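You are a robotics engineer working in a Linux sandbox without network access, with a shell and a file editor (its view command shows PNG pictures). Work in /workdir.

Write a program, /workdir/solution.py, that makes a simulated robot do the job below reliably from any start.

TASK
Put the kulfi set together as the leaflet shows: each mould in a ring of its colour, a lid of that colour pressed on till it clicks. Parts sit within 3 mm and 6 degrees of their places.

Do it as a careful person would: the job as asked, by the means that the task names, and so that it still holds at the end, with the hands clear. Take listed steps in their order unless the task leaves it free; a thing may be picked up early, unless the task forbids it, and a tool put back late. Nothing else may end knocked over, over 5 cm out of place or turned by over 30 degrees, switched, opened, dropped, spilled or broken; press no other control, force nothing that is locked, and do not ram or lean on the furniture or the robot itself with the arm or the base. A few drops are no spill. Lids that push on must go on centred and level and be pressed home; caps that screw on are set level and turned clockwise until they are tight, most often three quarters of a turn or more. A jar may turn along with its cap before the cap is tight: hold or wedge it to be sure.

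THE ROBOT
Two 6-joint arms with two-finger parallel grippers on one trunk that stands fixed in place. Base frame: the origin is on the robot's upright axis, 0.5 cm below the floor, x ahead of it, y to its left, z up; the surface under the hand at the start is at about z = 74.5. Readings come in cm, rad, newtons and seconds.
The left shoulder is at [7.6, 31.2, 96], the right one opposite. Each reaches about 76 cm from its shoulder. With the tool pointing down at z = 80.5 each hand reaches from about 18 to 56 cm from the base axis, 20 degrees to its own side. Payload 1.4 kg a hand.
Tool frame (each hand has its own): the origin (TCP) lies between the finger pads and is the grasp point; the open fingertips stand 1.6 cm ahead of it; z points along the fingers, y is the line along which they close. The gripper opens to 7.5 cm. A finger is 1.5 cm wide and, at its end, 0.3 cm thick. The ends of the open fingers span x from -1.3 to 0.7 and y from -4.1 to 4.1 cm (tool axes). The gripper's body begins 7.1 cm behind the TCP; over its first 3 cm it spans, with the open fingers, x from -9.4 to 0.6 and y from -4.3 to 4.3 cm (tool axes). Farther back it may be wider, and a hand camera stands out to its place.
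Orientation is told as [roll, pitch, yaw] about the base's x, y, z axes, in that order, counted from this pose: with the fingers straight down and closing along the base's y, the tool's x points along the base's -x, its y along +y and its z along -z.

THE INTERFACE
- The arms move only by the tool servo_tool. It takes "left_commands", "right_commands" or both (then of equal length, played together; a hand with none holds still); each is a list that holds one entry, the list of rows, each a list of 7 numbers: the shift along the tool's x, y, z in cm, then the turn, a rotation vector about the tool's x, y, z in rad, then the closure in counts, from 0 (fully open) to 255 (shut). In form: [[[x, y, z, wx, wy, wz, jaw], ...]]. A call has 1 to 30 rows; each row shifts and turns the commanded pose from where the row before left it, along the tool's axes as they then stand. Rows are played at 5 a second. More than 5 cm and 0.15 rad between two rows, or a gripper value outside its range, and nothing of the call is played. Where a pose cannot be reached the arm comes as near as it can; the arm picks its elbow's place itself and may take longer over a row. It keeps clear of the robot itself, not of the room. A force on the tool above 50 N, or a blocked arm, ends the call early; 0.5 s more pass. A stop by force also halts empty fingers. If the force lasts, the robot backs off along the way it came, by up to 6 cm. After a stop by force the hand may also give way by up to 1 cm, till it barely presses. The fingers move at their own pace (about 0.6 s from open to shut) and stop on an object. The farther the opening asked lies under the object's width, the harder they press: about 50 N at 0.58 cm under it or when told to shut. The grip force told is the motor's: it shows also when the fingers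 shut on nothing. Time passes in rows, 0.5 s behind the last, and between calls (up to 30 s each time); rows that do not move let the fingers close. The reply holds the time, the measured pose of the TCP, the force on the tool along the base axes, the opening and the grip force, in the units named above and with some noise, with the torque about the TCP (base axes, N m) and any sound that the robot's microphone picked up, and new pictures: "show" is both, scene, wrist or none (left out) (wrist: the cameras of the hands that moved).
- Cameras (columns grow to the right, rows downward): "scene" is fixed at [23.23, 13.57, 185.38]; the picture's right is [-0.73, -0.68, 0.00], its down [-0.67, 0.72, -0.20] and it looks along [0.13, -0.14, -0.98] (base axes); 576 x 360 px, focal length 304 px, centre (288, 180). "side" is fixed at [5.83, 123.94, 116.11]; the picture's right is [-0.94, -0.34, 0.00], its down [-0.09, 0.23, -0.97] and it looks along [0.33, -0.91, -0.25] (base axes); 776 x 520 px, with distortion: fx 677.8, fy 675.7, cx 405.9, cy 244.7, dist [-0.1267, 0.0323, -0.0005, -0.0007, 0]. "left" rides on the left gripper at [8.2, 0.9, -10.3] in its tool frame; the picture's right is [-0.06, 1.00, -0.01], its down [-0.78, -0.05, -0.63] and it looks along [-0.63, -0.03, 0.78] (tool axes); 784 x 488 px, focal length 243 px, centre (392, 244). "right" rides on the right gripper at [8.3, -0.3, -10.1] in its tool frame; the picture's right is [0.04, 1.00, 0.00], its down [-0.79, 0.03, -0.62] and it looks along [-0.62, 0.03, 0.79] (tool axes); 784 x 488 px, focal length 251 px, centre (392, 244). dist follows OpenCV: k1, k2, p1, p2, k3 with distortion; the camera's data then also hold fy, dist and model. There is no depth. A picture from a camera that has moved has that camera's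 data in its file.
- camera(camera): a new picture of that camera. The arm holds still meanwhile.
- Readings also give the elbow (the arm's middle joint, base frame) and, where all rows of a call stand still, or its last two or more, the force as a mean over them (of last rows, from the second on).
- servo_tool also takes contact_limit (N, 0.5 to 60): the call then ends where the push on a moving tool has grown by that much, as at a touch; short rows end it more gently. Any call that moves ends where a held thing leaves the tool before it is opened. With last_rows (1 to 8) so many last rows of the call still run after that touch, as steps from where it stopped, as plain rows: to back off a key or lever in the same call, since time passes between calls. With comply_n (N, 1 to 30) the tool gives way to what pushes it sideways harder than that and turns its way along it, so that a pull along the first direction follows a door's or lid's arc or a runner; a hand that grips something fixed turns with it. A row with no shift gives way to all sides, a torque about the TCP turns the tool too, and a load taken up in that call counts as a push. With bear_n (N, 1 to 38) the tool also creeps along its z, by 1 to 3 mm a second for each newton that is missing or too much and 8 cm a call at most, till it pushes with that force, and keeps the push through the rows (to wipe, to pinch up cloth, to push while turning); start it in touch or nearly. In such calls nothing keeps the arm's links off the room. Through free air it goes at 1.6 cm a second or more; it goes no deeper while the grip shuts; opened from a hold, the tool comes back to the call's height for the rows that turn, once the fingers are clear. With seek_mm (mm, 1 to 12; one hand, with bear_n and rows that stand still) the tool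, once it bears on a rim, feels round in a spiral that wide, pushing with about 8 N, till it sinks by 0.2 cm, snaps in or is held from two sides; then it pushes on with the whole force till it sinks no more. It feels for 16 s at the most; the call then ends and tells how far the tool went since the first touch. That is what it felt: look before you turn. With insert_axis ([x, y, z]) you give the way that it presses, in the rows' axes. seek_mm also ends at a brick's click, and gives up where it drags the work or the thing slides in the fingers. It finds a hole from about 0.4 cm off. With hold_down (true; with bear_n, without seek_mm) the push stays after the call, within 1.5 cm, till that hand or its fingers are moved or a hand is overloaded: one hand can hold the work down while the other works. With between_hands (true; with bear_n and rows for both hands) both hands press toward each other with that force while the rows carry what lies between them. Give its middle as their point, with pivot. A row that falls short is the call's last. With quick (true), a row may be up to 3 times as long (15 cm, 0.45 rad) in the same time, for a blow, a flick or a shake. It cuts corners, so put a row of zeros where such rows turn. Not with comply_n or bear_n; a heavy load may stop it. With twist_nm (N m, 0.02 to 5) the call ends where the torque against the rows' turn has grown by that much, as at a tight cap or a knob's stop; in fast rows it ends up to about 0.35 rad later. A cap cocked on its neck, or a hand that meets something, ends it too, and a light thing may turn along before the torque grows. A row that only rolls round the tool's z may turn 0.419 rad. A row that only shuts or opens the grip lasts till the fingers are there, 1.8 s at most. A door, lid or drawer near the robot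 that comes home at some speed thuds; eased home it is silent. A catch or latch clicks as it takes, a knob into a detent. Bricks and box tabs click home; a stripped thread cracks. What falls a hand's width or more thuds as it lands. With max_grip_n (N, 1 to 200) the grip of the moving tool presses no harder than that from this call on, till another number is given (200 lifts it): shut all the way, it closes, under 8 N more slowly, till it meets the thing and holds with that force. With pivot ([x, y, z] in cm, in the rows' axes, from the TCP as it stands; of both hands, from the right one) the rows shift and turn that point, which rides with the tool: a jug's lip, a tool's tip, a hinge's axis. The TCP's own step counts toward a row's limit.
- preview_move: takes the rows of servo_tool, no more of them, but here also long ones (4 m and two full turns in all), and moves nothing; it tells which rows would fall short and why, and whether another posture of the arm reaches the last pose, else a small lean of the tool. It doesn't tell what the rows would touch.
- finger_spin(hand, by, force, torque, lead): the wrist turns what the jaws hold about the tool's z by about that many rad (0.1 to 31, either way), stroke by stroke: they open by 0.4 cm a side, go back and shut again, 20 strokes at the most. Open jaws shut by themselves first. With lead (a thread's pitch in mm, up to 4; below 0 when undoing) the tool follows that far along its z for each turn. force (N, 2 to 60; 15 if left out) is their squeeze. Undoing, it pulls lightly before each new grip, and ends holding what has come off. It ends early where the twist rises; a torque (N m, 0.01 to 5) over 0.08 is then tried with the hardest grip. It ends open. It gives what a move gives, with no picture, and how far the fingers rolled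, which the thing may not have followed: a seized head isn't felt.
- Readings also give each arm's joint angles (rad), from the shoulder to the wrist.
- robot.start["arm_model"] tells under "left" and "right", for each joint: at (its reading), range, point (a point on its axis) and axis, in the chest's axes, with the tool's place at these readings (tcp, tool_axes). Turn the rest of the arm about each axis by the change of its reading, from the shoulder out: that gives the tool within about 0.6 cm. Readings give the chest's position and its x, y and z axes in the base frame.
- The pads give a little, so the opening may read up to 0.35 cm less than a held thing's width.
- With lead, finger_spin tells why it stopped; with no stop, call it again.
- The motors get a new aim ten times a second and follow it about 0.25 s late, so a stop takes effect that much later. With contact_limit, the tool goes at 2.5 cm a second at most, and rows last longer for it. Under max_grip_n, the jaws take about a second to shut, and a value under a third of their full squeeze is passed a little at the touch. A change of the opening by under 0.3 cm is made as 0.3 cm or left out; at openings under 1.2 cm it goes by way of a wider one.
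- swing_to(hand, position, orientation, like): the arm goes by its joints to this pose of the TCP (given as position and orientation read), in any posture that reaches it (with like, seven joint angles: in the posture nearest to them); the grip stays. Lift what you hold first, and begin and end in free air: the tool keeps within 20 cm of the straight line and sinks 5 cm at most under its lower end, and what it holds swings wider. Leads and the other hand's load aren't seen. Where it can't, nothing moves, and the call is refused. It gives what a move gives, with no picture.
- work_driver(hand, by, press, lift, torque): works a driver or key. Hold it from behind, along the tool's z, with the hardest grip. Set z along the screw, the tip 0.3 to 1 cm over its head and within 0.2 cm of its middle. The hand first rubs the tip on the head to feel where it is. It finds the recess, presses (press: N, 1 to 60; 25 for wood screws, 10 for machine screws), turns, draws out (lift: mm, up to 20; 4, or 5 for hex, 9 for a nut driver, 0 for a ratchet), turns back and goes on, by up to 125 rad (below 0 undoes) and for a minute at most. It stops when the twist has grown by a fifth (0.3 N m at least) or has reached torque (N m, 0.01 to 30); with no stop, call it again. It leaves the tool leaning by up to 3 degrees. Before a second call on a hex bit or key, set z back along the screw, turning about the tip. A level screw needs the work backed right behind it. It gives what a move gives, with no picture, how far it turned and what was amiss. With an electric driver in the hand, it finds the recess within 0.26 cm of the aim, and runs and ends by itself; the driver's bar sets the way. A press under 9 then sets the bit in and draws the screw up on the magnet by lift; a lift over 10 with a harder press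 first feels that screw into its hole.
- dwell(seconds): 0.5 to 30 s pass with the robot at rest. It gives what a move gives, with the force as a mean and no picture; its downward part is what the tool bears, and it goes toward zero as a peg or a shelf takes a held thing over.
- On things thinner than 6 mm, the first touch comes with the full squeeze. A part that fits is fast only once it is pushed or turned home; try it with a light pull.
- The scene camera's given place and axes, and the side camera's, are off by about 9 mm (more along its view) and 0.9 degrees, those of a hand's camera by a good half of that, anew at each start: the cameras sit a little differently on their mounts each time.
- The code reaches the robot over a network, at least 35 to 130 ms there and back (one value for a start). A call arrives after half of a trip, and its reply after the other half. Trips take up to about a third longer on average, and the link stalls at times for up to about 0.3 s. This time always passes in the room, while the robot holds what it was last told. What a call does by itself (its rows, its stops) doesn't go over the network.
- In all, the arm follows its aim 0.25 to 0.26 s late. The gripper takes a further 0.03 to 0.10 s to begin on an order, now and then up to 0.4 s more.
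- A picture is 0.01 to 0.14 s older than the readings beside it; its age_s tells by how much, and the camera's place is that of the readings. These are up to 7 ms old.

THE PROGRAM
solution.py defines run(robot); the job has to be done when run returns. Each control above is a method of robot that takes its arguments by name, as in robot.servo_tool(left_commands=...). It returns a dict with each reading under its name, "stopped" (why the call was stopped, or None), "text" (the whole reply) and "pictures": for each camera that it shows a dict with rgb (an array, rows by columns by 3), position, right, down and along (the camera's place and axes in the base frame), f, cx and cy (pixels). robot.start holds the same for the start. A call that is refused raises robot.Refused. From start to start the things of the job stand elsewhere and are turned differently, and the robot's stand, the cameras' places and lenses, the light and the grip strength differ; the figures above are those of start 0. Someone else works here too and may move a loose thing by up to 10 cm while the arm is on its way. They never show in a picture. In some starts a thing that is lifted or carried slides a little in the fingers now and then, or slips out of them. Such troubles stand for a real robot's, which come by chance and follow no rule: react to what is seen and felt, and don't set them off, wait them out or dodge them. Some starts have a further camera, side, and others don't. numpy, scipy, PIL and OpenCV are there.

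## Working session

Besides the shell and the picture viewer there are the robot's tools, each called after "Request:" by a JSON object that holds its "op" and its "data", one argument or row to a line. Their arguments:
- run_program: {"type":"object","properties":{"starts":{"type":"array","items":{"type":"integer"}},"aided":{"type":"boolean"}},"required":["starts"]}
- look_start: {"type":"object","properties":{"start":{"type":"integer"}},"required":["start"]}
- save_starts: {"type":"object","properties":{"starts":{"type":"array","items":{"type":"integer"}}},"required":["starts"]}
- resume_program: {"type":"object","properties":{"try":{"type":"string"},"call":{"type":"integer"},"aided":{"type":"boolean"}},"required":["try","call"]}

Start 0 reads:
t: 0.0
left_position: [25.58, 47.0, 97.27]
left_orientation: [-0.002, 0.002, 0.002]
left_wrist_force: [-0.3, -0.7, -0.9]
left_wrist_torque: [0.01, -0.02, -0.01]
left_gripper_width: 7.5
left_gripper_force: 0.1
left_joint angles: [-0.618, 0.084, 0.0, 1.766, 1.293, 1.569, -0.616]
left_elbow: [9.5, 32.4, 122.3]
right_position: [26.86, -45.42, 97.21]
right_orientation: [-0.012, 0.016, -0.005]
right_wrist_force: [0.9, 0.4, -0.4]
right_wrist_torque: [0.02, 0.0, 0.01]
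right_gripper_width: 7.5
right_gripper_force: 0.1
right_joint angles: [-0.538, 0.098, 0.0, 1.756, 1.295, 1.59, -0.532]
right_elbow: [9.89, -32.29, 122.3]
chest position: [-0.01, 0.01, 95.99]
chest axes: [[1.0, -0.0004, 0.0], [0.0004, 1.0, 0.0], [0.0, 0.0, 1.0]]
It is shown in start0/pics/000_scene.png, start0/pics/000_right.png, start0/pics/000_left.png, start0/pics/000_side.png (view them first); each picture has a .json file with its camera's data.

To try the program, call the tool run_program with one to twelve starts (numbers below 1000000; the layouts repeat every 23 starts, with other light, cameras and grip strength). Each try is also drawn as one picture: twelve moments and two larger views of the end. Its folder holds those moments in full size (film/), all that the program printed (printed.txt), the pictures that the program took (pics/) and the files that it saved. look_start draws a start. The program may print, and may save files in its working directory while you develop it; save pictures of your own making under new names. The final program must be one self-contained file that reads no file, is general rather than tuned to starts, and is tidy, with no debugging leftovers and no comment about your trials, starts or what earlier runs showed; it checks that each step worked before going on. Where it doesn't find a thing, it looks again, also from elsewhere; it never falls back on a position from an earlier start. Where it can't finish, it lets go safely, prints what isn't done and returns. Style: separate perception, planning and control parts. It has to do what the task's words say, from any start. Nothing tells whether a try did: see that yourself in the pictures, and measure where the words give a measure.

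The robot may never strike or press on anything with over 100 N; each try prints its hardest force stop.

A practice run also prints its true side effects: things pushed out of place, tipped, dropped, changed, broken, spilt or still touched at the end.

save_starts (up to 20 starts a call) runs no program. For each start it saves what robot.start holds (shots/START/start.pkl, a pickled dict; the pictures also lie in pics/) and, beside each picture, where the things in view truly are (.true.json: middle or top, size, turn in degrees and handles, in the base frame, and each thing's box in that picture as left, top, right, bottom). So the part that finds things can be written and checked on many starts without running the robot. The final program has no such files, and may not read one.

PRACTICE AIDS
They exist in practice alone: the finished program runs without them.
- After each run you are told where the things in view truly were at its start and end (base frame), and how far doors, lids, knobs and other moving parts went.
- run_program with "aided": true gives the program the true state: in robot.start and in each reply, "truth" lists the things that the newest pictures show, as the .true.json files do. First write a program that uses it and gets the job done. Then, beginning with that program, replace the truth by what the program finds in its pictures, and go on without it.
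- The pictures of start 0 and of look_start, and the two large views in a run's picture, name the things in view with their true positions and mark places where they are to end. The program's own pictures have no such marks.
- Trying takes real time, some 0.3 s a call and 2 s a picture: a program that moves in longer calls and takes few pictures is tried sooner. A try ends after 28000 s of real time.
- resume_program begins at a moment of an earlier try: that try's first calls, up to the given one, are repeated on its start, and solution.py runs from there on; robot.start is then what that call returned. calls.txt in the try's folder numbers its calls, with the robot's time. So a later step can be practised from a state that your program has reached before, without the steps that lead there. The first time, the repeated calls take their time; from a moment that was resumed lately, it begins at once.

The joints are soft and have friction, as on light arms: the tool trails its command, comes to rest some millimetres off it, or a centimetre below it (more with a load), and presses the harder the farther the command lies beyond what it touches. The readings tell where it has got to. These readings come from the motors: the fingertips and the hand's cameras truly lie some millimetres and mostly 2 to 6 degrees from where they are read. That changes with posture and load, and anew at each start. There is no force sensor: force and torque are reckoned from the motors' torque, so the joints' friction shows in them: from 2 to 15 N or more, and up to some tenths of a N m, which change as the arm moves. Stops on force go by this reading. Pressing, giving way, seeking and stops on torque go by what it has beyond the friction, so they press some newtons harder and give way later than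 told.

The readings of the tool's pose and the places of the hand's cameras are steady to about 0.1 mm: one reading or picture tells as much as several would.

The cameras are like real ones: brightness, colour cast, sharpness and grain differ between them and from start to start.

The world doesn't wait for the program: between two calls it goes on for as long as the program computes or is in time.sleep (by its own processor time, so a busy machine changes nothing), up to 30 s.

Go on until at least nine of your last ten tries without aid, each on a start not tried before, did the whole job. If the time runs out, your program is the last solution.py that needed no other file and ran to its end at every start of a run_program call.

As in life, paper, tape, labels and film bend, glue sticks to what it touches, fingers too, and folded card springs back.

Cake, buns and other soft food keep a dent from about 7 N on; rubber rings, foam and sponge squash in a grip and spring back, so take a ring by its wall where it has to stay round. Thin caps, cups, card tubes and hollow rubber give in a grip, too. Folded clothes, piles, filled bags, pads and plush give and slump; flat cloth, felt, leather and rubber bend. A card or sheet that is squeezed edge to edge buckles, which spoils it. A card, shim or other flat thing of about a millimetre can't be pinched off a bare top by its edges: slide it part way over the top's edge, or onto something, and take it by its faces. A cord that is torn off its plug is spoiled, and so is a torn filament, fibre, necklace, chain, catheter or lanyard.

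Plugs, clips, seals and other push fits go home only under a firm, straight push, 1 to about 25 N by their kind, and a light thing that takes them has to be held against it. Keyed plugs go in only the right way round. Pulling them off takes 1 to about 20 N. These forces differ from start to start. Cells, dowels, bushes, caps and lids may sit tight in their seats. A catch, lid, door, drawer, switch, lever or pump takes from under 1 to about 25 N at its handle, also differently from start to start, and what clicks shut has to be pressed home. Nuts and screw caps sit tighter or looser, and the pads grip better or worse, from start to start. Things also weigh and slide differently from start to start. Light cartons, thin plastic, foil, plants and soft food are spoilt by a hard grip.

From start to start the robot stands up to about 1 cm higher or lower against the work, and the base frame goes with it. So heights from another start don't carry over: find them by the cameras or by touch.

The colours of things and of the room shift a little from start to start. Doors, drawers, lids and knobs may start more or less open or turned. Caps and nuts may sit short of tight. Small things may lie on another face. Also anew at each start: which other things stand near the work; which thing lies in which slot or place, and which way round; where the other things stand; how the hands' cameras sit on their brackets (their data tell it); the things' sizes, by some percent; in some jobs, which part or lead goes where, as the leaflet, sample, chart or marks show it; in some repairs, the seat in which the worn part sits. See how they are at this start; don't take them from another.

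```bash
cd /workdir && ls -laR . | head -50 && cat start0/pics/*.json; nproc; python3 -c "import cv2, scipy, numpy; print(cv2.__version__, scipy.__version__, numpy.__version__)"
```

```text
.:
total 16
drwxr-xr-x  4 agent agent 4096 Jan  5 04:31 .
drwxr-xr-x 22 root  root  4096 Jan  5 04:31 ..
drwxr-xr-x  2 agent agent 4096 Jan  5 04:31 pics
drwxr-xr-x  3 agent agent 4096 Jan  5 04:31 start0

./pics:
total 8
drwxr-xr-x 2 agent agent 4096 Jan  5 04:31 .
drwxr-xr-x 4 agent agent 4096 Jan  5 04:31 ..

./start0:
total 12
drwxr-xr-x 3 agent agent 4096 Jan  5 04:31 .
drwxr-xr-x 4 agent agent 4096 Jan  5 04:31 ..
drwxr-xr-x 2 agent agent 4096 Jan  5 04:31 pics

./start0/pics:
total 1956
drwxr-xr-x 2 agent agent   4096 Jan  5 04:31 .
drwxr-xr-x 3 agent agent   4096 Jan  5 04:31 ..
-rw-r--r-- 1 agent agent    194 Jan  1  1970 000_left.json
-rw-r--r-- 1 agent agent 558150 Jan  1  1970 000_left.png
-rw-r--r-- 1 agent agent    196 Jan  1  1970 000_right.json
-rw-r--r-- 1 agent agent 560059 Jan  1  1970 000_right.png
-rw-r--r-- 1 agent agent    196 Jan  1  1970 000_scene.json
-rw-r--r-- 1 agent agent 330625 Jan  1  1970 000_scene.png
-rw-r--r-- 1 agent agent    275 Jan  1  1970 000_side.json
-rw-r--r-- 1 agent agent 521017 Jan  1  1970 000_side.png
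{"position": [17.41, 47.86, 107.49], "right": [0.0559, 0.9985, 0.0039], "down": [0.777, -0.0459, 0.6278], "along": [0.627, -0.032, -0.7784], "f": 242.8, "cx": 392.0, "cy": 244.0, "age_s": 0.064}{"position": [18.71, -45.55, 107.45], "right": [-0.0348, 0.9993, -0.0098], "down": [0.7962, 0.0336, 0.6041], "along": [0.604, 0.0131, -0.7969], "f": 250.7, "cx": 392.0, "cy": 244.0, "age_s": 0.08}{"position": [23.23, 13.57, 185.38], "right": [-0.7326, -0.6807, 0.0], "down": [-0.6676, 0.7185, -0.195], "along": [0.1327, -0.1428, -0.9808], "f": 304.3, "cx": 288.0, "cy": 180.0, "age_s": 0.095}{"position": [5.83, 123.94, 116.11], "right": [-0.939, -0.344, 0.0], "down": [-0.0859, 0.2345, -0.9683], "along": [0.3331, -0.9092, -0.2497], "f": 677.8, "cx": 405.9, "cy": 244.7, "fy": 675.7, "dist": [-0.1267, 0.0323, -0.0005, -0.0007, 0], "model": "radial", "age_s": 0.076}2
4.12.0 1.16.1 2.3.5
```

View /workdir/start0/pics/000_scene.png

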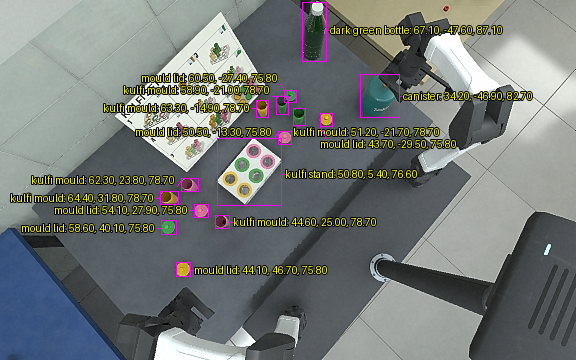

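View /workdir/start0/pics/000_right.png

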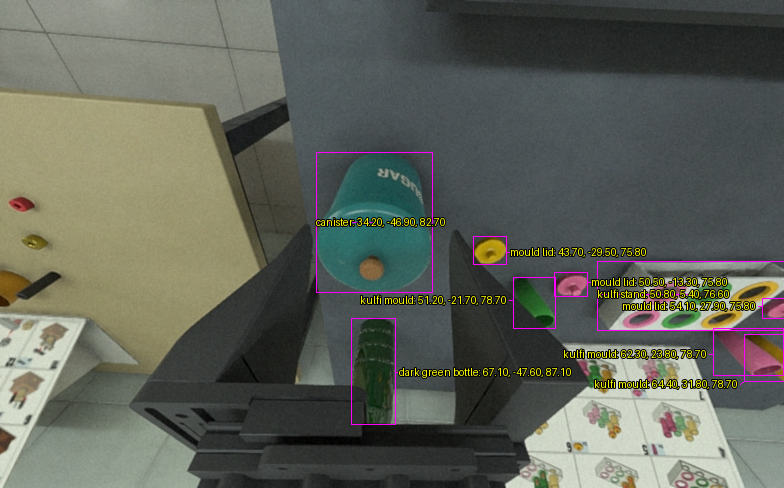

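View /workdir/start0/pics/000_left.png

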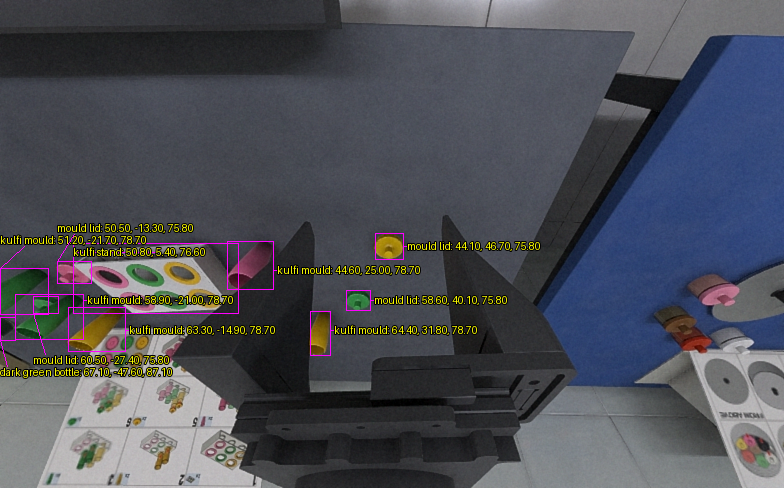

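View /workdir/start0/pics/000_side.png

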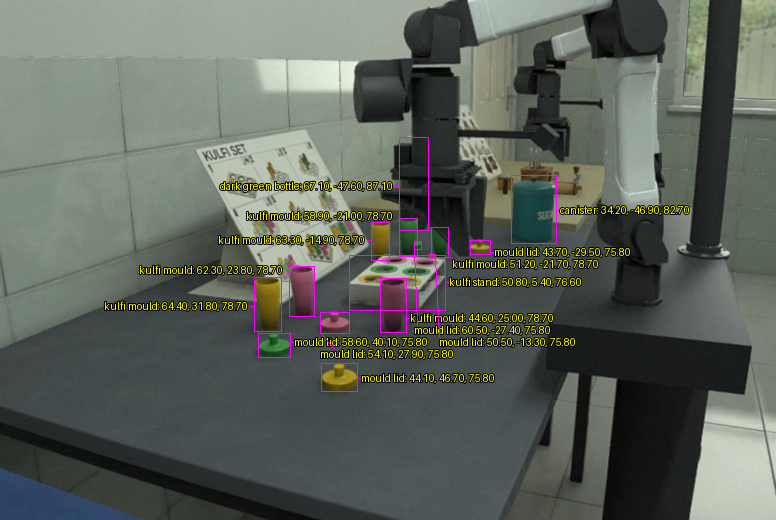

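Request:
{"op": "save_starts", "data": {
  "starts": [0,1,2,3,4,5,6,7,8,9,10,11]
}}

```text
shots/0: start.pkl, pics/000_scene.true.json, pics/000_right.true.json, pics/000_left.true.json, pics/000_side.true.json
shots/1: start.pkl, pics/000_scene.true.json, pics/000_right.true.json, pics/000_left.true.json, pics/000_side.true.json
shots/2: start.pkl, pics/000_scene.true.json, pics/000_right.true.json, pics/000_left.true.json, pics/000_side.true.json
shots/3: start.pkl, pics/000_scene.true.json, pics/000_right.true.json, pics/000_left.true.json, pics/000_side.true.json
shots/4: start.pkl, pics/000_scene.true.json, pics/000_right.true.json, pics/000_left.true.json, pics/000_side.true.json
shots/5: start.pkl, pics/000_scene.true.json, pics/000_right.true.json, pics/000_left.true.json, pics/000_side.true.json
shots/6: start.pkl, pics/000_scene.true.json, pics/000_right.true.json, pics/000_left.true.json, pics/000_side.true.json
shots/7: start.pkl, pics/000_scene.true.json, pics/000_right.true.json, pics/000_left.true.json, pics/000_side.true.json
shots/8: start.pkl, pics/000_scene.true.json, pics/000_right.true.json, pics/000_left.true.json, pics/000_side.true.json
shots/9: start.pkl, pics/000_scene.true.json, pics/000_right.true.json, pics/000_left.true.json, pics/000_side.true.json
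shots/10: start.pkl, pics/000_scene.true.json, pics/000_right.true.json, pics/000_left.true.json, pics/000_side.true.json
shots/11: start.pkl, pics/000_scene.true.json, pics/000_right.true.json, pics/000_left.true.json, pics/000_side.true.json
```

```bash
cd /workdir && ls -R shots/0 && python3 -c "
import pickle,json,pprint
s=pickle.load(open('shots/0/start.pkl','rb'))
for k,v in s.items():
    if k=='pictures':
        for c,p in v.items():
            print(c,{a:(b if a!='rgb' else b.shape) for a,b in p.items()})
    else: print(k,':',v)
pprint.pprint(json.load(open('shots/0/pics/000_scene.true.json')),width=200)
"
```

```text
shots/0:
pics
start.pkl

shots/0/pics:
000_left.json
000_left.png
000_left.true.json
000_right.json
000_right.png
000_right.true.json
000_scene.json
000_scene.png
000_scene.true.json
000_side.json
000_side.png
000_side.true.json
stopped : None
text : t: 0.0
left_position: [25.58, 47.0, 97.27]
left_orientation: [-0.002, 0.002, 0.002]
left_wrist_force: [-0.3, -0.7, -0.9]
left_wrist_torque: [0.01, -0.02, -0.01]
left_gripper_width: 7.5
left_gripper_force: 0.1
left_joint angles: [-0.618, 0.084, 0.0, 1.766, 1.293, 1.569, -0.616]
left_elbow: [9.5, 32.4, 122.3]
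right_position: [26.86, -45.42, 97.21]
right_orientation: [-0.012, 0.016, -0.005]
right_wrist_force: [0.9, 0.4, -0.4]
right_wrist_torque: [0.02, 0.0, 0.01]
right_gripper_width: 7.5
right_gripper_force: 0.1
right_joint angles: [-0.538, 0.098, 0.0, 1.756, 1.295, 1.59, -0.532]
right_elbow: [9.89, -32.29, 122.3]
chest position: [-0.01, 0.01, 95.99]
chest axes: [[1.0, -0.0004, 0.0], [0.0004, 1.0, 0.0], [0.0, 0.0, 1.0]]
t : 0.0
left_position : [25.58, 47.0, 97.27]
left_orientation : [-0.002, 0.002, 0.002]
left_wrist_force : [-0.3, -0.7, -0.9]
left_wrist_torque : [0.01, -0.02, -0.01]
left_gripper_width : 7.5
left_gripper_force : 0.1
left_joint angles : [-0.618, 0.084, 0.0, 1.766, 1.293, 1.569, -0.616]
left_elbow : [9.5, 32.4, 122.3]
right_position : [26.86, -45.42, 97.21]
right_orientation : [-0.012, 0.016, -0.005]
right_wrist_force : [0.9, 0.4, -0.4]
right_wrist_torque : [0.02, 0.0, 0.01]
right_gripper_width : 7.5
right_gripper_force : 0.1
right_joint angles : [-0.538, 0.098, 0.0, 1.756, 1.295, 1.59, -0.532]
right_elbow : [9.89, -32.29, 122.3]
chest position : [-0.01, 0.01, 95.99]
chest axes : [[1.0, -0.0004, 0.0], [0.0004, 1.0, 0.0], [0.0, 0.0, 1.0]]
scene {'position': array([ 23.23,  13.57, 185.38]), 'right': array([-0.7326, -0.6807,  0.    ]), 'down': array([-0.6676,  0.7185, -0.195 ]), 'along': array([ 0.1327, -0.1428, -0.9808]), 'f': 304.3, 'cx': 288.0, 'cy': 180.0, 'age_s': 0.095, 'rgb': (360, 576, 3)}
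right {'position': array([ 18.71, -45.55, 107.45]), 'right': array([-0.0348,  0.9993, -0.0098]), 'down': array([0.7962, 0.0336, 0.6041]), 'along': array([ 0.604 ,  0.0131, -0.7969]), 'f': 250.7, 'cx': 392.0, 'cy': 244.0, 'age_s': 0.08, 'rgb': (488, 784, 3)}
left {'position': array([ 17.41,  47.86, 107.49]), 'right': array([0.0559, 0.9985, 0.0039]), 'down': array([ 0.777 , -0.0459,  0.6278]), 'along': array([ 0.627 , -0.032 , -0.7784]), 'f': 242.8, 'cx': 392.0, 'cy': 244.0, 'age_s': 0.064, 'rgb': (488, 784, 3)}
side {'position': array([  5.83, 123.94, 116.11]), 'right': array([-0.939, -0.344,  0.   ]), 'down': array([-0.0859,  0.2345, -0.9683]), 'along': array([ 0.3331, -0.9092, -0.2497]), 'f': 677.8, 'cx': 405.9, 'cy': 244.7, 'fy': 675.7, 'dist': array([-0.1267,  0.0323, -0.0005, -0.0007,  0.    ]), 'model': 'radial', 'age_s': 0.076, 'rgb': (520, 776, 3)}
arm_model : {'left': {'at': [-0.6182, 0.08447, 0.0, 1.76645, 1.29259, 1.56975, -0.61575], 'range': [[-2.58309, 3.01942], [-1.53589, 2.05949], [0.0, 0.0], [0.03491, 3.05433], [-1.53589, 1.53589], [0.03491, 3.10669], [-2.05949, 2.05949]], 'point': [[6.0, 30.0, -4.09], [7.63, 31.16, 0.0], [7.63, 31.16, 0.0], [9.45, 32.45, 26.31], [29.99, 47.05, 25.3], [33.19, 49.34, 17.89], [29.97, 47.04, 14.37]], 'axis': [[0.0, 0.0, -1.0], [-0.5795, 0.815, 0.0], [0.0, 0.0, 0.0], [-0.5795, 0.815, 0.0], [-0.5795, 0.815, 0.0], [0.815, 0.5795, -0.002], [0.001, 0.002, 1.0]], 'slides': [False, False, False, False, False, False, False], 'tcp': [25.56, 47.0, 1.27], 'tool_axes': [[-1.0, -0.0024, 0.001], [-0.0024, 1.0, -0.002], [-0.001, -0.002, -1.0]]}, 'right': {'at': [-0.53774, 0.09756, 0.0, 1.75598, 1.29503, 1.58965, -0.53215], 'range': [[-2.58309, 3.01942], [-1.53589, 2.05949], [0.0, 0.0], [0.03491, 3.05433], [-1.53589, 1.53589], [0.03491, 3.10669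], [-2.05949, 2.05949]], 'point': [[6.0, -30.0, -4.09], [7.72, -31.02, 0.0], [7.72, -31.02, 0.0], [9.93, -32.34, 26.27], [31.57, -45.25, 25.2], [34.92, -47.25, 17.77], [31.47, -45.27, 14.27]], 'axis': [[0.0, 0.0, 1.0], [0.5122, 0.8589, 0.0], [0.0, 0.0, 0.0], [0.5122, 0.8589, 0.0], [0.5122, 0.8589, 0.0], [-0.8588, 0.5122, 0.0069], [-0.0156, -0.0127, -0.9998]], 'slides': [False, False, False, False, False, False, False], 'tcp': [26.87, -45.41, 1.24], 'tool_axes': [[-0.9999, 0.0057, 0.0155], [0.0055, 0.9999, -0.0127], [-0.0156, -0.0127, -0.9998]]}}
{'things': [{'box': [217, 138, 281, 205], 'centre': [50.8, 5.4, 76.6], 'foot_top_z': [74.5, 78.8], 'name': 'kulfi stand', 'size': [20.9, 13.3, 4.3], 'tilt': 0, 'yaw': -86.0},
            {'box': [256, 100, 268, 117], 'centre': [63.3, -14.9, 78.7], 'foot_top_z': [74.5, 82.9], 'name': 'kulfi mould', 'size': [4.2, 4.2, 8.4], 'tilt': 0, 'yaw': 100.0},
            {'box': [160, 191, 178, 204], 'centre': [64.4, 31.8, 78.7], 'foot_top_z': [74.5, 82.9], 'name': 'kulfi mould', 'size': [4.2, 4.2, 8.4], 'tilt': 0, 'yaw': 120.0},
            {'box': [293, 108, 305, 125], 'centre': [51.2, -21.7, 78.7], 'foot_top_z': [74.5, 82.9], 'name': 'kulfi mould', 'size': [4.2, 4.2, 8.4], 'tilt': 0, 'yaw': 114.0},
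            {'box': [276, 96, 288, 114], 'centre': [58.9, -21.0, 78.7], 'foot_top_z': [74.5, 82.9], 'name': 'kulfi mould', 'size': [4.2, 4.2, 8.4], 'tilt': 0, 'yaw': 69.0},
            {'box': [181, 178, 198, 191], 'centre': [62.3, 23.8, 78.7], 'foot_top_z': [74.5, 82.9], 'name': 'kulfi mould', 'size': [4.2, 4.2, 8.4], 'tilt': 0, 'yaw': 85.0},
            {'box': [215, 215, 229, 228], 'centre': [44.6, 25.0, 78.7], 'foot_top_z': [74.5, 82.9], 'name': 'kulfi mould', 'size': [4.2, 4.2, 8.4], 'tilt': 0, 'yaw': 123.0},
            {'box': [320, 113, 332, 126], 'centre': [43.7, -29.5, 75.8], 'foot_top_z': [74.5, 77.2], 'name': 'mould lid', 'size': [4.9, 4.9, 2.7], 'tilt': 0, 'yaw': 100.0},
            {'box': [176, 262, 190, 276], 'centre': [44.1, 46.7, 75.8], 'foot_top_z': [74.5, 77.2], 'name': 'mould lid', 'size': [4.9, 4.9, 2.7], 'tilt': 0, 'yaw': 37.0},
            {'box': [284, 90, 296, 102], 'centre': [60.5, -27.4, 75.8], 'foot_top_z': [74.5, 77.2], 'name': 'mould lid', 'size': [4.9, 4.9, 2.7], 'tilt': 0, 'yaw': 92.0},
            {'box': [161, 220, 176, 234], 'centre': [58.6, 40.1, 75.8], 'foot_top_z': [74.5, 77.2], 'name': 'mould lid', 'size': [4.9, 4.9, 2.7], 'tilt': 0, 'yaw': 72.0},
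            {'box': [278, 131, 291, 144], 'centre': [50.5, -13.3, 75.8], 'foot_top_z': [74.5, 77.2], 'name': 'mould lid', 'size': [4.9, 4.9, 2.7], 'tilt': 0, 'yaw': 58.0},
            {'box': [194, 204, 208, 217], 'centre': [54.1, 27.9, 75.8], 'foot_top_z': [74.5, 77.2], 'name': 'mould lid', 'size': [4.9, 4.9, 2.7], 'tilt': 0, 'yaw': 119.0},
            {'box': [360, 74, 399, 117], 'centre': [34.2, -46.9, 82.7], 'foot_top_z': [74.5, 91.0], 'name': 'canister', 'size': [11.2, 11.2, 16.5], 'tilt': 0, 'yaw': -122.0},
            {'box': [302, 2, 326, 61], 'centre': [67.1, -47.6, 87.1], 'foot_top_z': [74.5, 99.7], 'name': 'dark green bottle', 'size': [7.8, 7.8, 25.2], 'tilt': 0, 'yaw': -164.0}],
 'time_s': 0.0}
```

Request:
{"op": "save_starts", "data": {
  "starts": [12,13,14,15,16,17,18,19,20,21,22,23,24,25,26,27,28,29,30,31]
}}

```text
shots/12: start.pkl, pics/000_scene.true.json, pics/000_right.true.json, pics/000_left.true.json, pics/000_side.true.json
shots/13: start.pkl, pics/000_scene.true.json, pics/000_right.true.json, pics/000_left.true.json, pics/000_side.true.json
shots/14: start.pkl, pics/000_scene.true.json, pics/000_right.true.json, pics/000_left.true.json, pics/000_side.true.json
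shots/15: start.pkl, pics/000_scene.true.json, pics/000_right.true.json, pics/000_left.true.json, pics/000_side.true.json
shots/16: start.pkl, pics/000_scene.true.json, pics/000_right.true.json, pics/000_left.true.json, pics/000_side.true.json
shots/17: start.pkl, pics/000_scene.true.json, pics/000_right.true.json, pics/000_left.true.json, pics/000_side.true.json
shots/18: start.pkl, pics/000_scene.true.json, pics/000_right.true.json, pics/000_left.true.json, pics/000_side.true.json
shots/19: start.pkl, pics/000_scene.true.json, pics/000_right.true.json, pics/000_left.true.json, pics/000_side.true.json
shots/20: start.pkl, pics/000_scene.true.json, pics/000_right.true.json, pics/000_left.true.json, pics/000_side.true.json
shots/21: start.pkl, pics/000_scene.true.json, pics/000_right.true.json, pics/000_left.true.json, pics/000_side.true.json
shots/22: start.pkl, pics/000_scene.true.json, pics/000_right.true.json, pics/000_left.true.json, pics/000_side.true.json
shots/23: start.pkl, pics/000_scene.true.json, pics/000_right.true.json, pics/000_left.true.json, pics/000_side.true.json
shots/24: start.pkl, pics/000_scene.true.json, pics/000_right.true.json, pics/000_left.true.json, pics/000_side.true.json
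shots/25: start.pkl, pics/000_scene.true.json, pics/000_right.true.json, pics/000_left.true.json, pics/000_side.true.json
shots/26: start.pkl, pics/000_scene.true.json, pics/000_right.true.json, pics/000_left.true.json, pics/000_side.true.json
shots/27: start.pkl, pics/000_scene.true.json, pics/000_right.true.json, pics/000_left.true.json, pics/000_side.true.json
shots/28: start.pkl, pics/000_scene.true.json, pics/000_right.true.json, pics/000_left.true.json, pics/000_side.true.json
shots/29: start.pkl, pics/000_scene.true.json, pics/000_right.true.json, pics/000_left.true.json, pics/000_side.true.json
shots/30: start.pkl, pics/000_scene.true.json, pics/000_right.true.json, pics/000_left.true.json, pics/000_side.true.json
shots/31: start.pkl, pics/000_scene.true.json, pics/000_right.true.json, pics/000_left.true.json, pics/000_side.true.json
```

```bash
cd /workdir && mkdir -p v && cat > tools.py <<'E'
import pickle,json,glob,numpy as np,cv2
from PIL import Image
def start(n): return pickle.load(open(f'/workdir/shots/{n}/start.pkl','rb'))
def truth(n):
    out=[]
    for f in sorted(glob.glob(f'/workdir/shots/{n}/pics/*.true.json'),key=lambda f:'scene' not in f):
        for t in json.load(open(f))['things']:
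            if not any(o['name']==t['name'] and o['centre']==t['centre'] for o in out): out.append(t)
    return out
def tile(ims,cols,name):
    h=max(i.shape[0] for i in ims);w=max(i.shape[1] for i in ims)
    rows=(len(ims)+cols-1)//cols
    o=np.zeros((rows*h,cols*w,3),np.uint8)
    for k,i in enumerate(ims):
        o[k//cols*h:k//cols*h+i.shape[0],k%cols*w:k%cols*w+i.shape[1]]=i
    Image.fromarray(o).save('/workdir/v/'+name+'.png')
E
python3 -c "
from tools import *
tile([start(n)['pictures']['scene']['rgb'] for n in range(12)],3,'a')
tile([start(n)['pictures']['scene']['rgb'] for n in range(12,24)],3,'b')
for n in range(32):
    T=truth(n); s=start(n)
    st=[t for t in T if 'stand' in t['name']][0]
    m=[t for t in T if t['name']=='kulfi mould']; l=[t for t in T if t['name']=='mould lid']
    print(n,'side' in s['pictures'],st['centre'],st['size'],st['yaw'],st['foot_top_z'],len(m),len(l),m[0]['size'],l[0]['size'],set(t['tilt'] for t in m+l), s['pictures']['scene']['position'],s['pictures']['scene']['f'],s['pictures']['scene']['rgb'].shape,s['pictures']['left']['rgb'].shape)
"
```

```text
0 True [50.8, 5.4, 76.6] [20.9, 13.3, 4.3] -86.0 [74.5, 78.8] 6 6 [4.2, 4.2, 8.4] [4.9, 4.9, 2.7] {0} [ 23.23  13.57 185.38] 304.3 (360, 576, 3) (488, 784, 3)
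1 True [46.1, 9.1, 76.2] [21.5, 13.7, 4.4] -126.0 [74.0, 78.4] 6 6 [4.3, 4.3, 8.6] [5.1, 5.1, 2.7] {0} [ 36.22   1.26 189.13] 490.0 (360, 576, 3) (488, 784, 3)
2 True [43.5, 11.9, 76.8] [22.9, 14.6, 4.7] -49.0 [74.5, 79.2] 6 6 [4.6, 4.6, 9.2] [5.4, 5.4, 2.9] {0} [ 38.98  13.38 188.22] 311.9 (360, 576, 3) (488, 784, 3)
3 True [55.4, 11.4, 77.1] [22.9, 14.6, 4.7] -88.0 [74.7, 79.4] 6 6 [4.6, 4.6, 9.2] [5.4, 5.4, 2.9] {0} [ 17.02  -0.84 184.53] 443.5 (360, 576, 3) (488, 784, 3)
4 True [53.8, 11.6, 76.2] [21.2, 13.5, 4.3] -79.0 [74.0, 78.3] 6 6 [4.2, 4.2, 8.5] [5.0, 5.0, 2.7] {0} [ 65.27  21.44 183.21] 494.5 (360, 576, 3) (488, 784, 3)
5 True [43.8, 13.5, 76.6] [23.5, 15.0, 4.8] -83.0 [74.2, 79.0] 6 6 [4.7, 4.7, 9.4] [5.6, 5.6, 3.0] {0} [ 27.14 -27.48 180.57] 425.9 (360, 576, 3) (488, 784, 3)
6 True [47.7, 2.5, 75.8] [20.9, 13.3, 4.3] -69.0 [73.6, 77.9] 6 6 [4.2, 4.2, 8.4] [4.9, 4.9, 2.7] {0} [ 22.1   36.85 181.71] 438.1 (360, 576, 3) (488, 784, 3)
7 True [52.4, 8.8, 75.8] [21.5, 13.7, 4.4] -52.0 [73.6, 78.0] 6 6 [4.3, 4.3, 8.6] [5.1, 5.1, 2.7] {0} [ 20.78 -18.42 183.07] 427.6 (360, 576, 3) (488, 784, 3)
8 True [50.6, 6.4, 75.9] [20.9, 13.3, 4.3] -54.0 [73.8, 78.1] 6 6 [4.2, 4.2, 8.4] [4.9, 4.9, 2.7] {0} [ 65.29   6.27 182.73] 450.2 (360, 576, 3) (488, 784, 3)
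9 True [46.5, 9.9, 76.3] [21.6, 13.8, 4.4] -71.0 [74.1, 78.6] 6 6 [4.3, 4.3, 8.7] [5.1, 5.1, 2.8] {0} [  8.38  28.38 180.99] 469.8 (360, 576, 3) (488, 784, 3)
10 True [44.5, 3.3, 76.8] [22.0, 14.0, 4.5] -74.0 [74.6, 79.1] 6 6 [4.4, 4.4, 8.8] [5.2, 5.2, 2.8] {0} [ 38.84  25.16 186.15] 332.7 (360, 576, 3) (488, 784, 3)
11 True [50.4, 10.1, 76.3] [21.2, 13.5, 4.3] -101.0 [74.1, 78.4] 6 6 [4.2, 4.2, 8.5] [5.0, 5.0, 2.7] {0} [ 14.04  14.31 182.6 ] 417.7 (360, 576, 3) (488, 784, 3)
12 True [52.8, 2.2, 75.9] [22.8, 14.5, 4.7] -95.0 [73.6, 78.2] 6 6 [4.6, 4.6, 9.1] [5.4, 5.4, 2.9] {0} [ 74.29  20.46 180.45] 408.9 (360, 576, 3) (488, 784, 3)
13 True [47.9, 0.7, 75.8] [20.6, 13.1, 4.2] -86.0 [73.7, 77.9] 6 6 [4.1, 4.1, 8.3] [4.9, 4.9, 2.6] {0} [ 23.2   20.12 182.24] 494.5 (360, 576, 3) (488, 784, 3)
14 True [55.5, 13.0, 76.9] [21.0, 13.4, 4.3] -90.0 [74.8, 79.1] 6 6 [4.2, 4.2, 8.4] [5.0, 5.0, 2.7] {0} [ 10.2   -0.52 182.69] 429.0 (360, 576, 3) (488, 784, 3)
15 True [51.0, 9.0, 75.7] [21.4, 13.6, 4.4] -119.0 [73.5, 77.9] 6 6 [4.3, 4.3, 8.5] [5.0, 5.0, 2.7] {0} [ 21.86  36.79 179.39] 423.4 (360, 576, 3) (488, 784, 3)
16 True [51.6, 12.4, 75.9] [20.7, 13.2, 4.2] -94.0 [73.7, 78.0] 6 6 [4.1, 4.1, 8.3] [4.9, 4.9, 2.6] {0} [ 23.38  23.77 182.37] 382.9 (360, 576, 3) (488, 784, 3)
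17 True [52.9, 3.2, 76.1] [20.7, 13.2, 4.2] -84.0 [73.9, 78.2] 6 6 [4.1, 4.1, 8.3] [4.9, 4.9, 2.6] {0} [ 52.24  11.51 186.21] 355.7 (360, 576, 3) (488, 784, 3)
18 True [53.7, 12.1, 76.1] [21.7, 13.8, 4.4] -94.0 [73.9, 78.3] 6 6 [4.3, 4.3, 8.7] [5.1, 5.1, 2.8] {0} [  5.02  41.86 211.75] 494.5 (360, 576, 3) (488, 784, 3)
19 True [49.2, 11.0, 76.8] [21.5, 13.7, 4.4] -43.0 [74.6, 79.0] 6 6 [4.3, 4.3, 8.6] [5.1, 5.1, 2.7] {0} [ 24.05 -18.34 182.75] 338.2 (360, 576, 3) (488, 784, 3)
20 True [48.9, 4.4, 77.1] [23.3, 14.8, 4.8] -45.0 [74.8, 79.5] 6 6 [4.7, 4.7, 9.3] [5.5, 5.5, 3.0] {0} [ 1.0950e+01 -1.4000e-01  2.1906e+02] 494.5 (360, 576, 3) (488, 784, 3)
21 True [45.4, 3.1, 76.0] [21.5, 13.7, 4.4] -81.0 [73.8, 78.2] 6 6 [4.3, 4.3, 8.6] [5.1, 5.1, 2.7] {0} [ 29.8   15.98 182.13] 379.6 (360, 576, 3) (488, 784, 3)
22 True [51.6, 13.2, 76.5] [20.9, 13.3, 4.3] -67.0 [74.4, 78.6] 6 6 [4.2, 4.2, 8.4] [4.9, 4.9, 2.7] {0} [ 21.2  -20.05 178.43] 481.8 (360, 576, 3) (488, 784, 3)
23 True [50.8, 5.4, 76.6] [20.9, 13.3, 4.3] -86.0 [74.5, 78.8] 6 6 [4.2, 4.2, 8.4] [4.9, 4.9, 2.7] {0} [ 54.65  14.74 187.15] 365.5 (360, 576, 3) (488, 784, 3)
24 True [46.1, 9.1, 76.2] [21.5, 13.7, 4.4] -126.0 [74.0, 78.4] 6 6 [4.3, 4.3, 8.6] [5.1, 5.1, 2.7] {0} [ 29.55  -9.65 187.56] 429.9 (360, 576, 3) (488, 784, 3)
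25 True [43.5, 11.9, 76.8] [22.9, 14.6, 4.7] -49.0 [74.5, 79.2] 6 6 [4.6, 4.6, 9.2] [5.4, 5.4, 2.9] {0} [ 58.33  23.65 186.06] 380.8 (360, 576, 3) (488, 784, 3)
26 True [55.4, 11.4, 77.1] [22.9, 14.6, 4.7] -88.0 [74.7, 79.4] 6 6 [4.6, 4.6, 9.2] [5.4, 5.4, 2.9] {0} [ 64.4    0.76 182.51] 438.6 (360, 576, 3) (488, 784, 3)
27 True [53.8, 11.6, 76.2] [21.2, 13.5, 4.3] -79.0 [74.0, 78.3] 6 6 [4.2, 4.2, 8.5] [5.0, 5.0, 2.7] {0} [ 14.4    8.14 181.98] 438.2 (360, 576, 3) (488, 784, 3)
28 True [43.8, 13.5, 76.6] [23.5, 15.0, 4.8] -83.0 [74.2, 79.0] 6 6 [4.7, 4.7, 9.4] [5.6, 5.6, 3.0] {0} [ 48.01  23.89 186.9 ] 284.3 (360, 576, 3) (488, 784, 3)
29 True [47.7, 2.5, 75.8] [20.9, 13.3, 4.3] -69.0 [73.6, 77.9] 6 6 [4.2, 4.2, 8.4] [4.9, 4.9, 2.7] {0} [ 22.28  -8.39 184.58] 362.2 (360, 576, 3) (488, 784, 3)
30 True [52.4, 8.8, 75.8] [21.5, 13.7, 4.4] -52.0 [73.6, 78.0] 6 6 [4.3, 4.3, 8.6] [5.1, 5.1, 2.7] {0} [ 22.08  36.38 180.16] 455.9 (360, 576, 3) (488, 784, 3)
31 True [50.6, 6.4, 75.9] [20.9, 13.3, 4.3] -54.0 [73.8, 78.1] 6 6 [4.2, 4.2, 8.4] [4.9, 4.9, 2.7] {0} [ 54.59  -3.17 185.8 ] 339.1 (360, 576, 3) (488, 784, 3)
```

View /workdir/v/a.png

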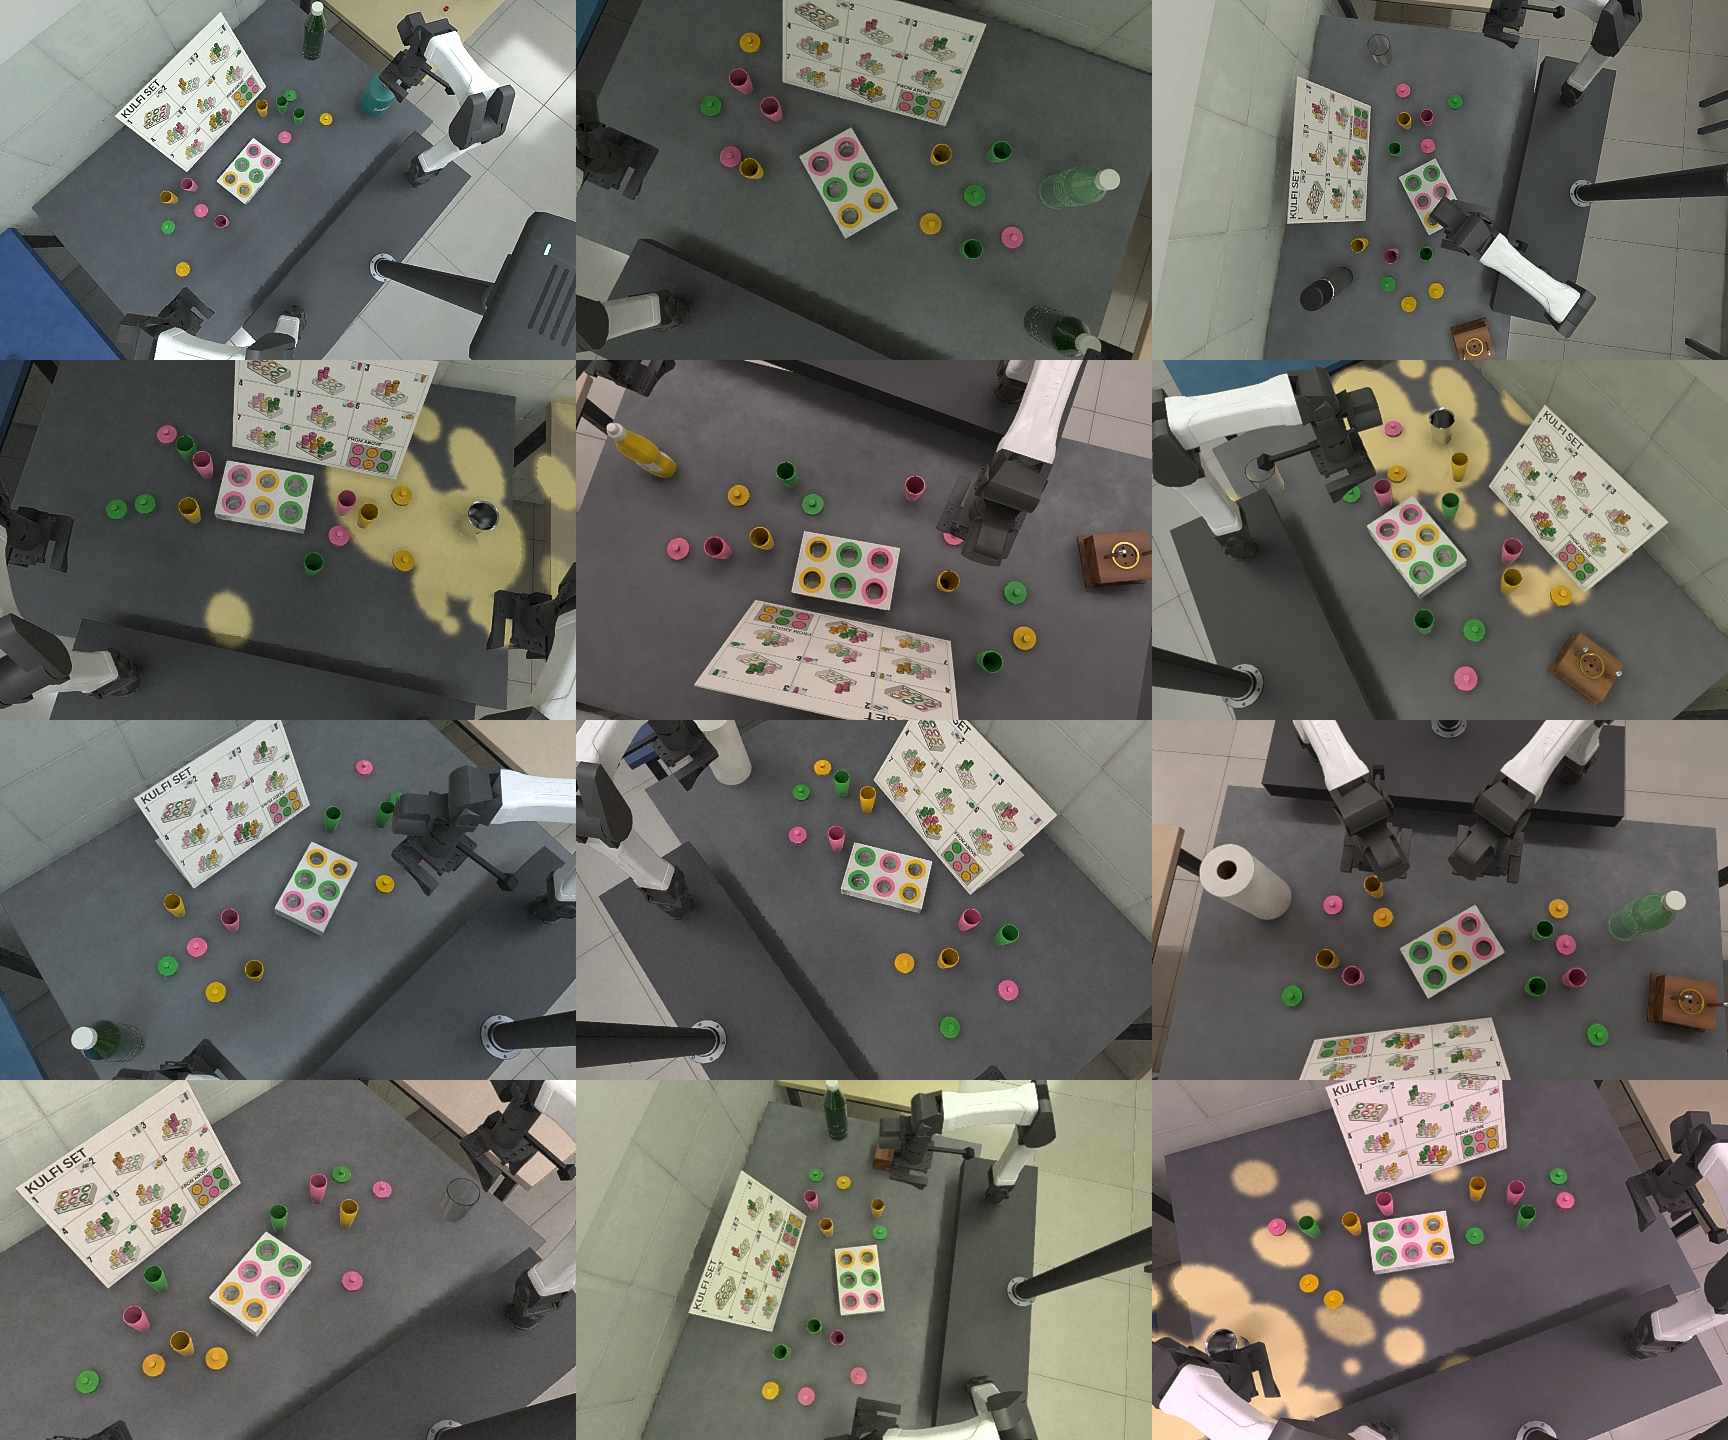

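View /workdir/v/b.png

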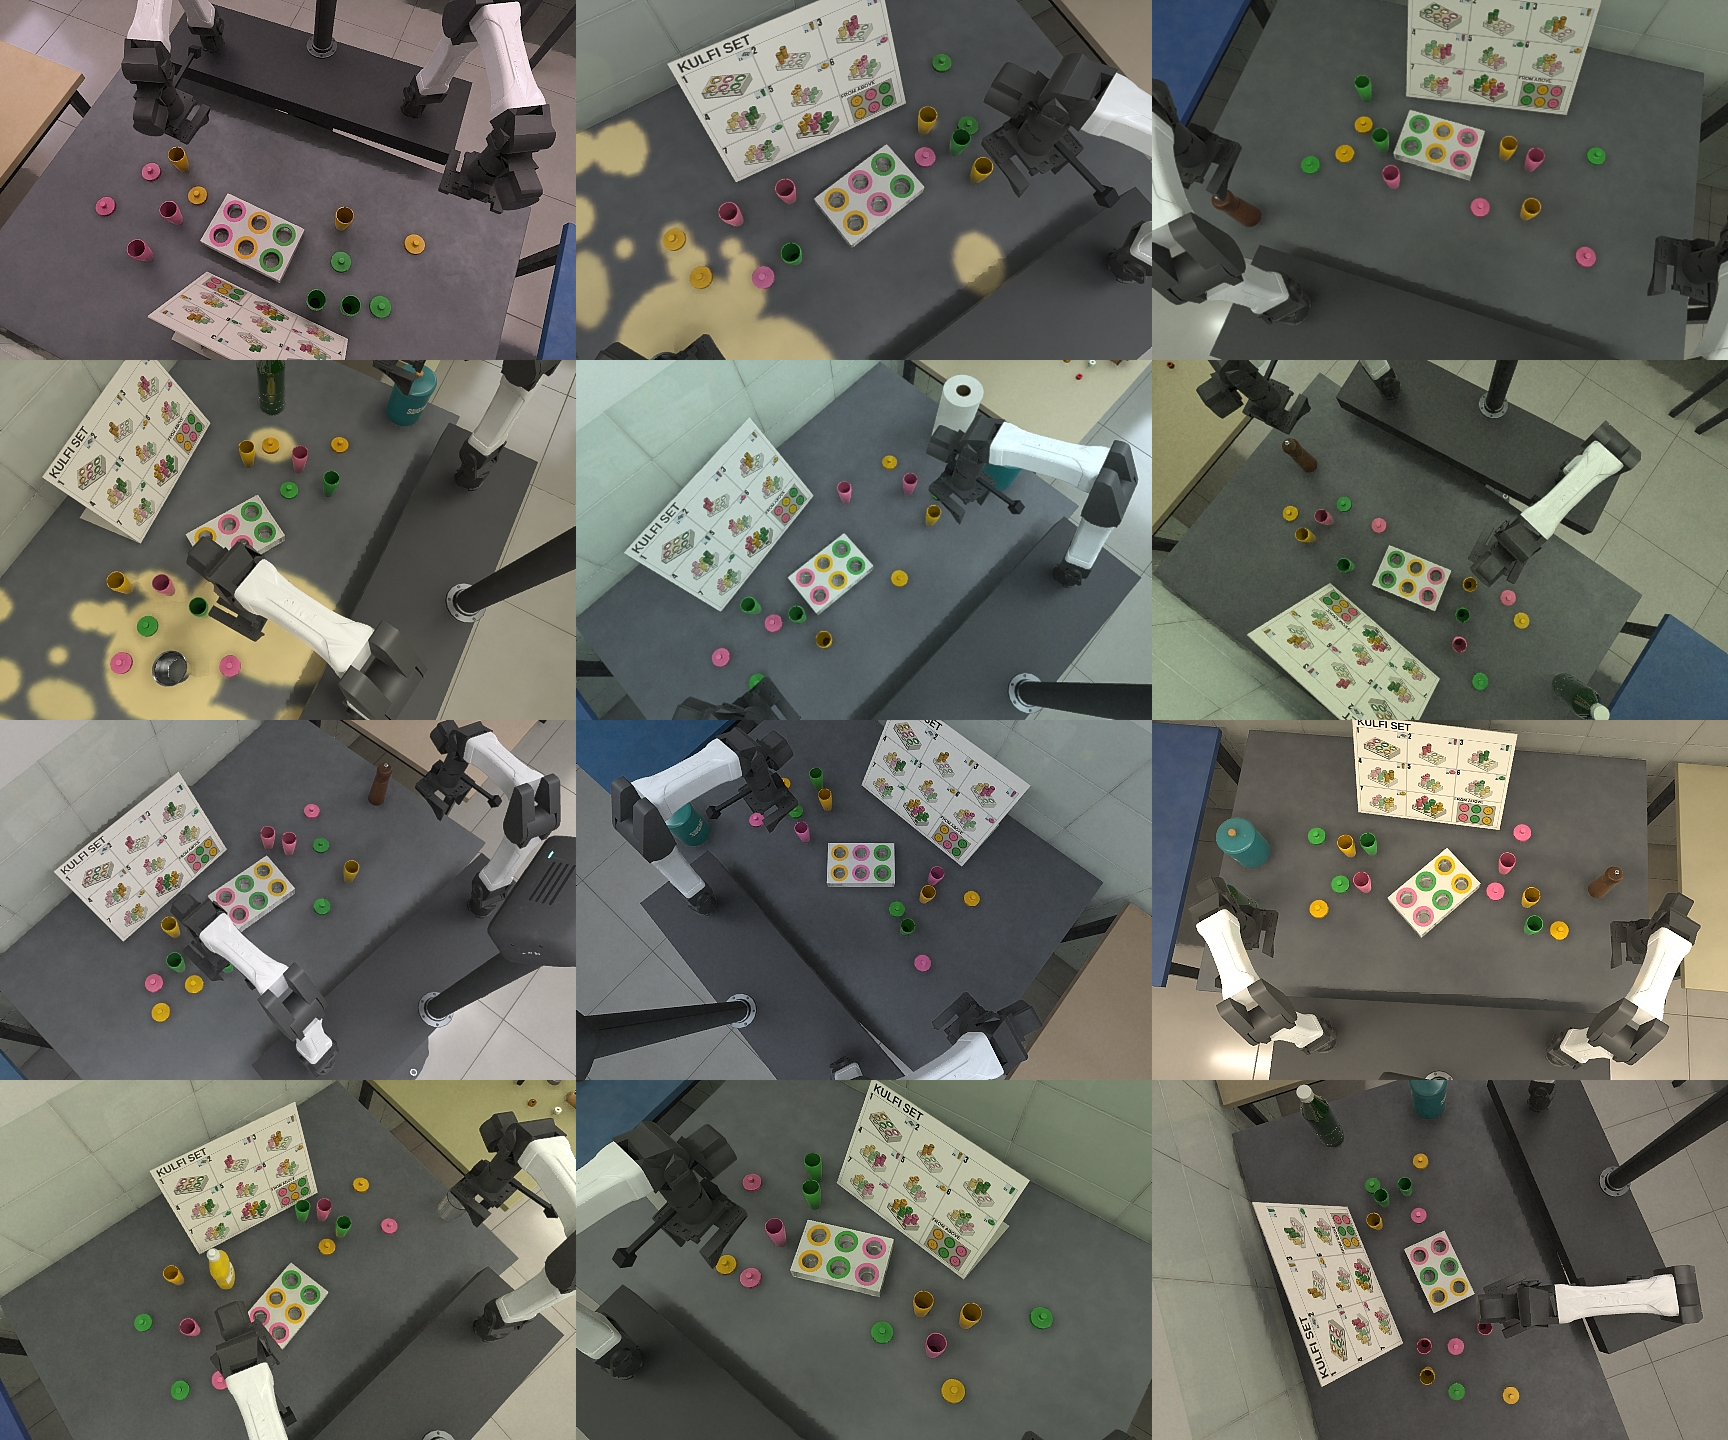

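```bash
cd /workdir && python3 -c "
from tools import *
tile([start(n)['pictures']['side']['rgb'] for n in range(1,7)],2,'a')
im=start(13)['pictures']['scene']['rgb'][0:250,80:420]
Image.fromarray(cv2.resize(im,None,fx=4,fy=4,interpolation=cv2.INTER_CUBIC)).save('v/b.png')
"
```

```text
(no output)
```

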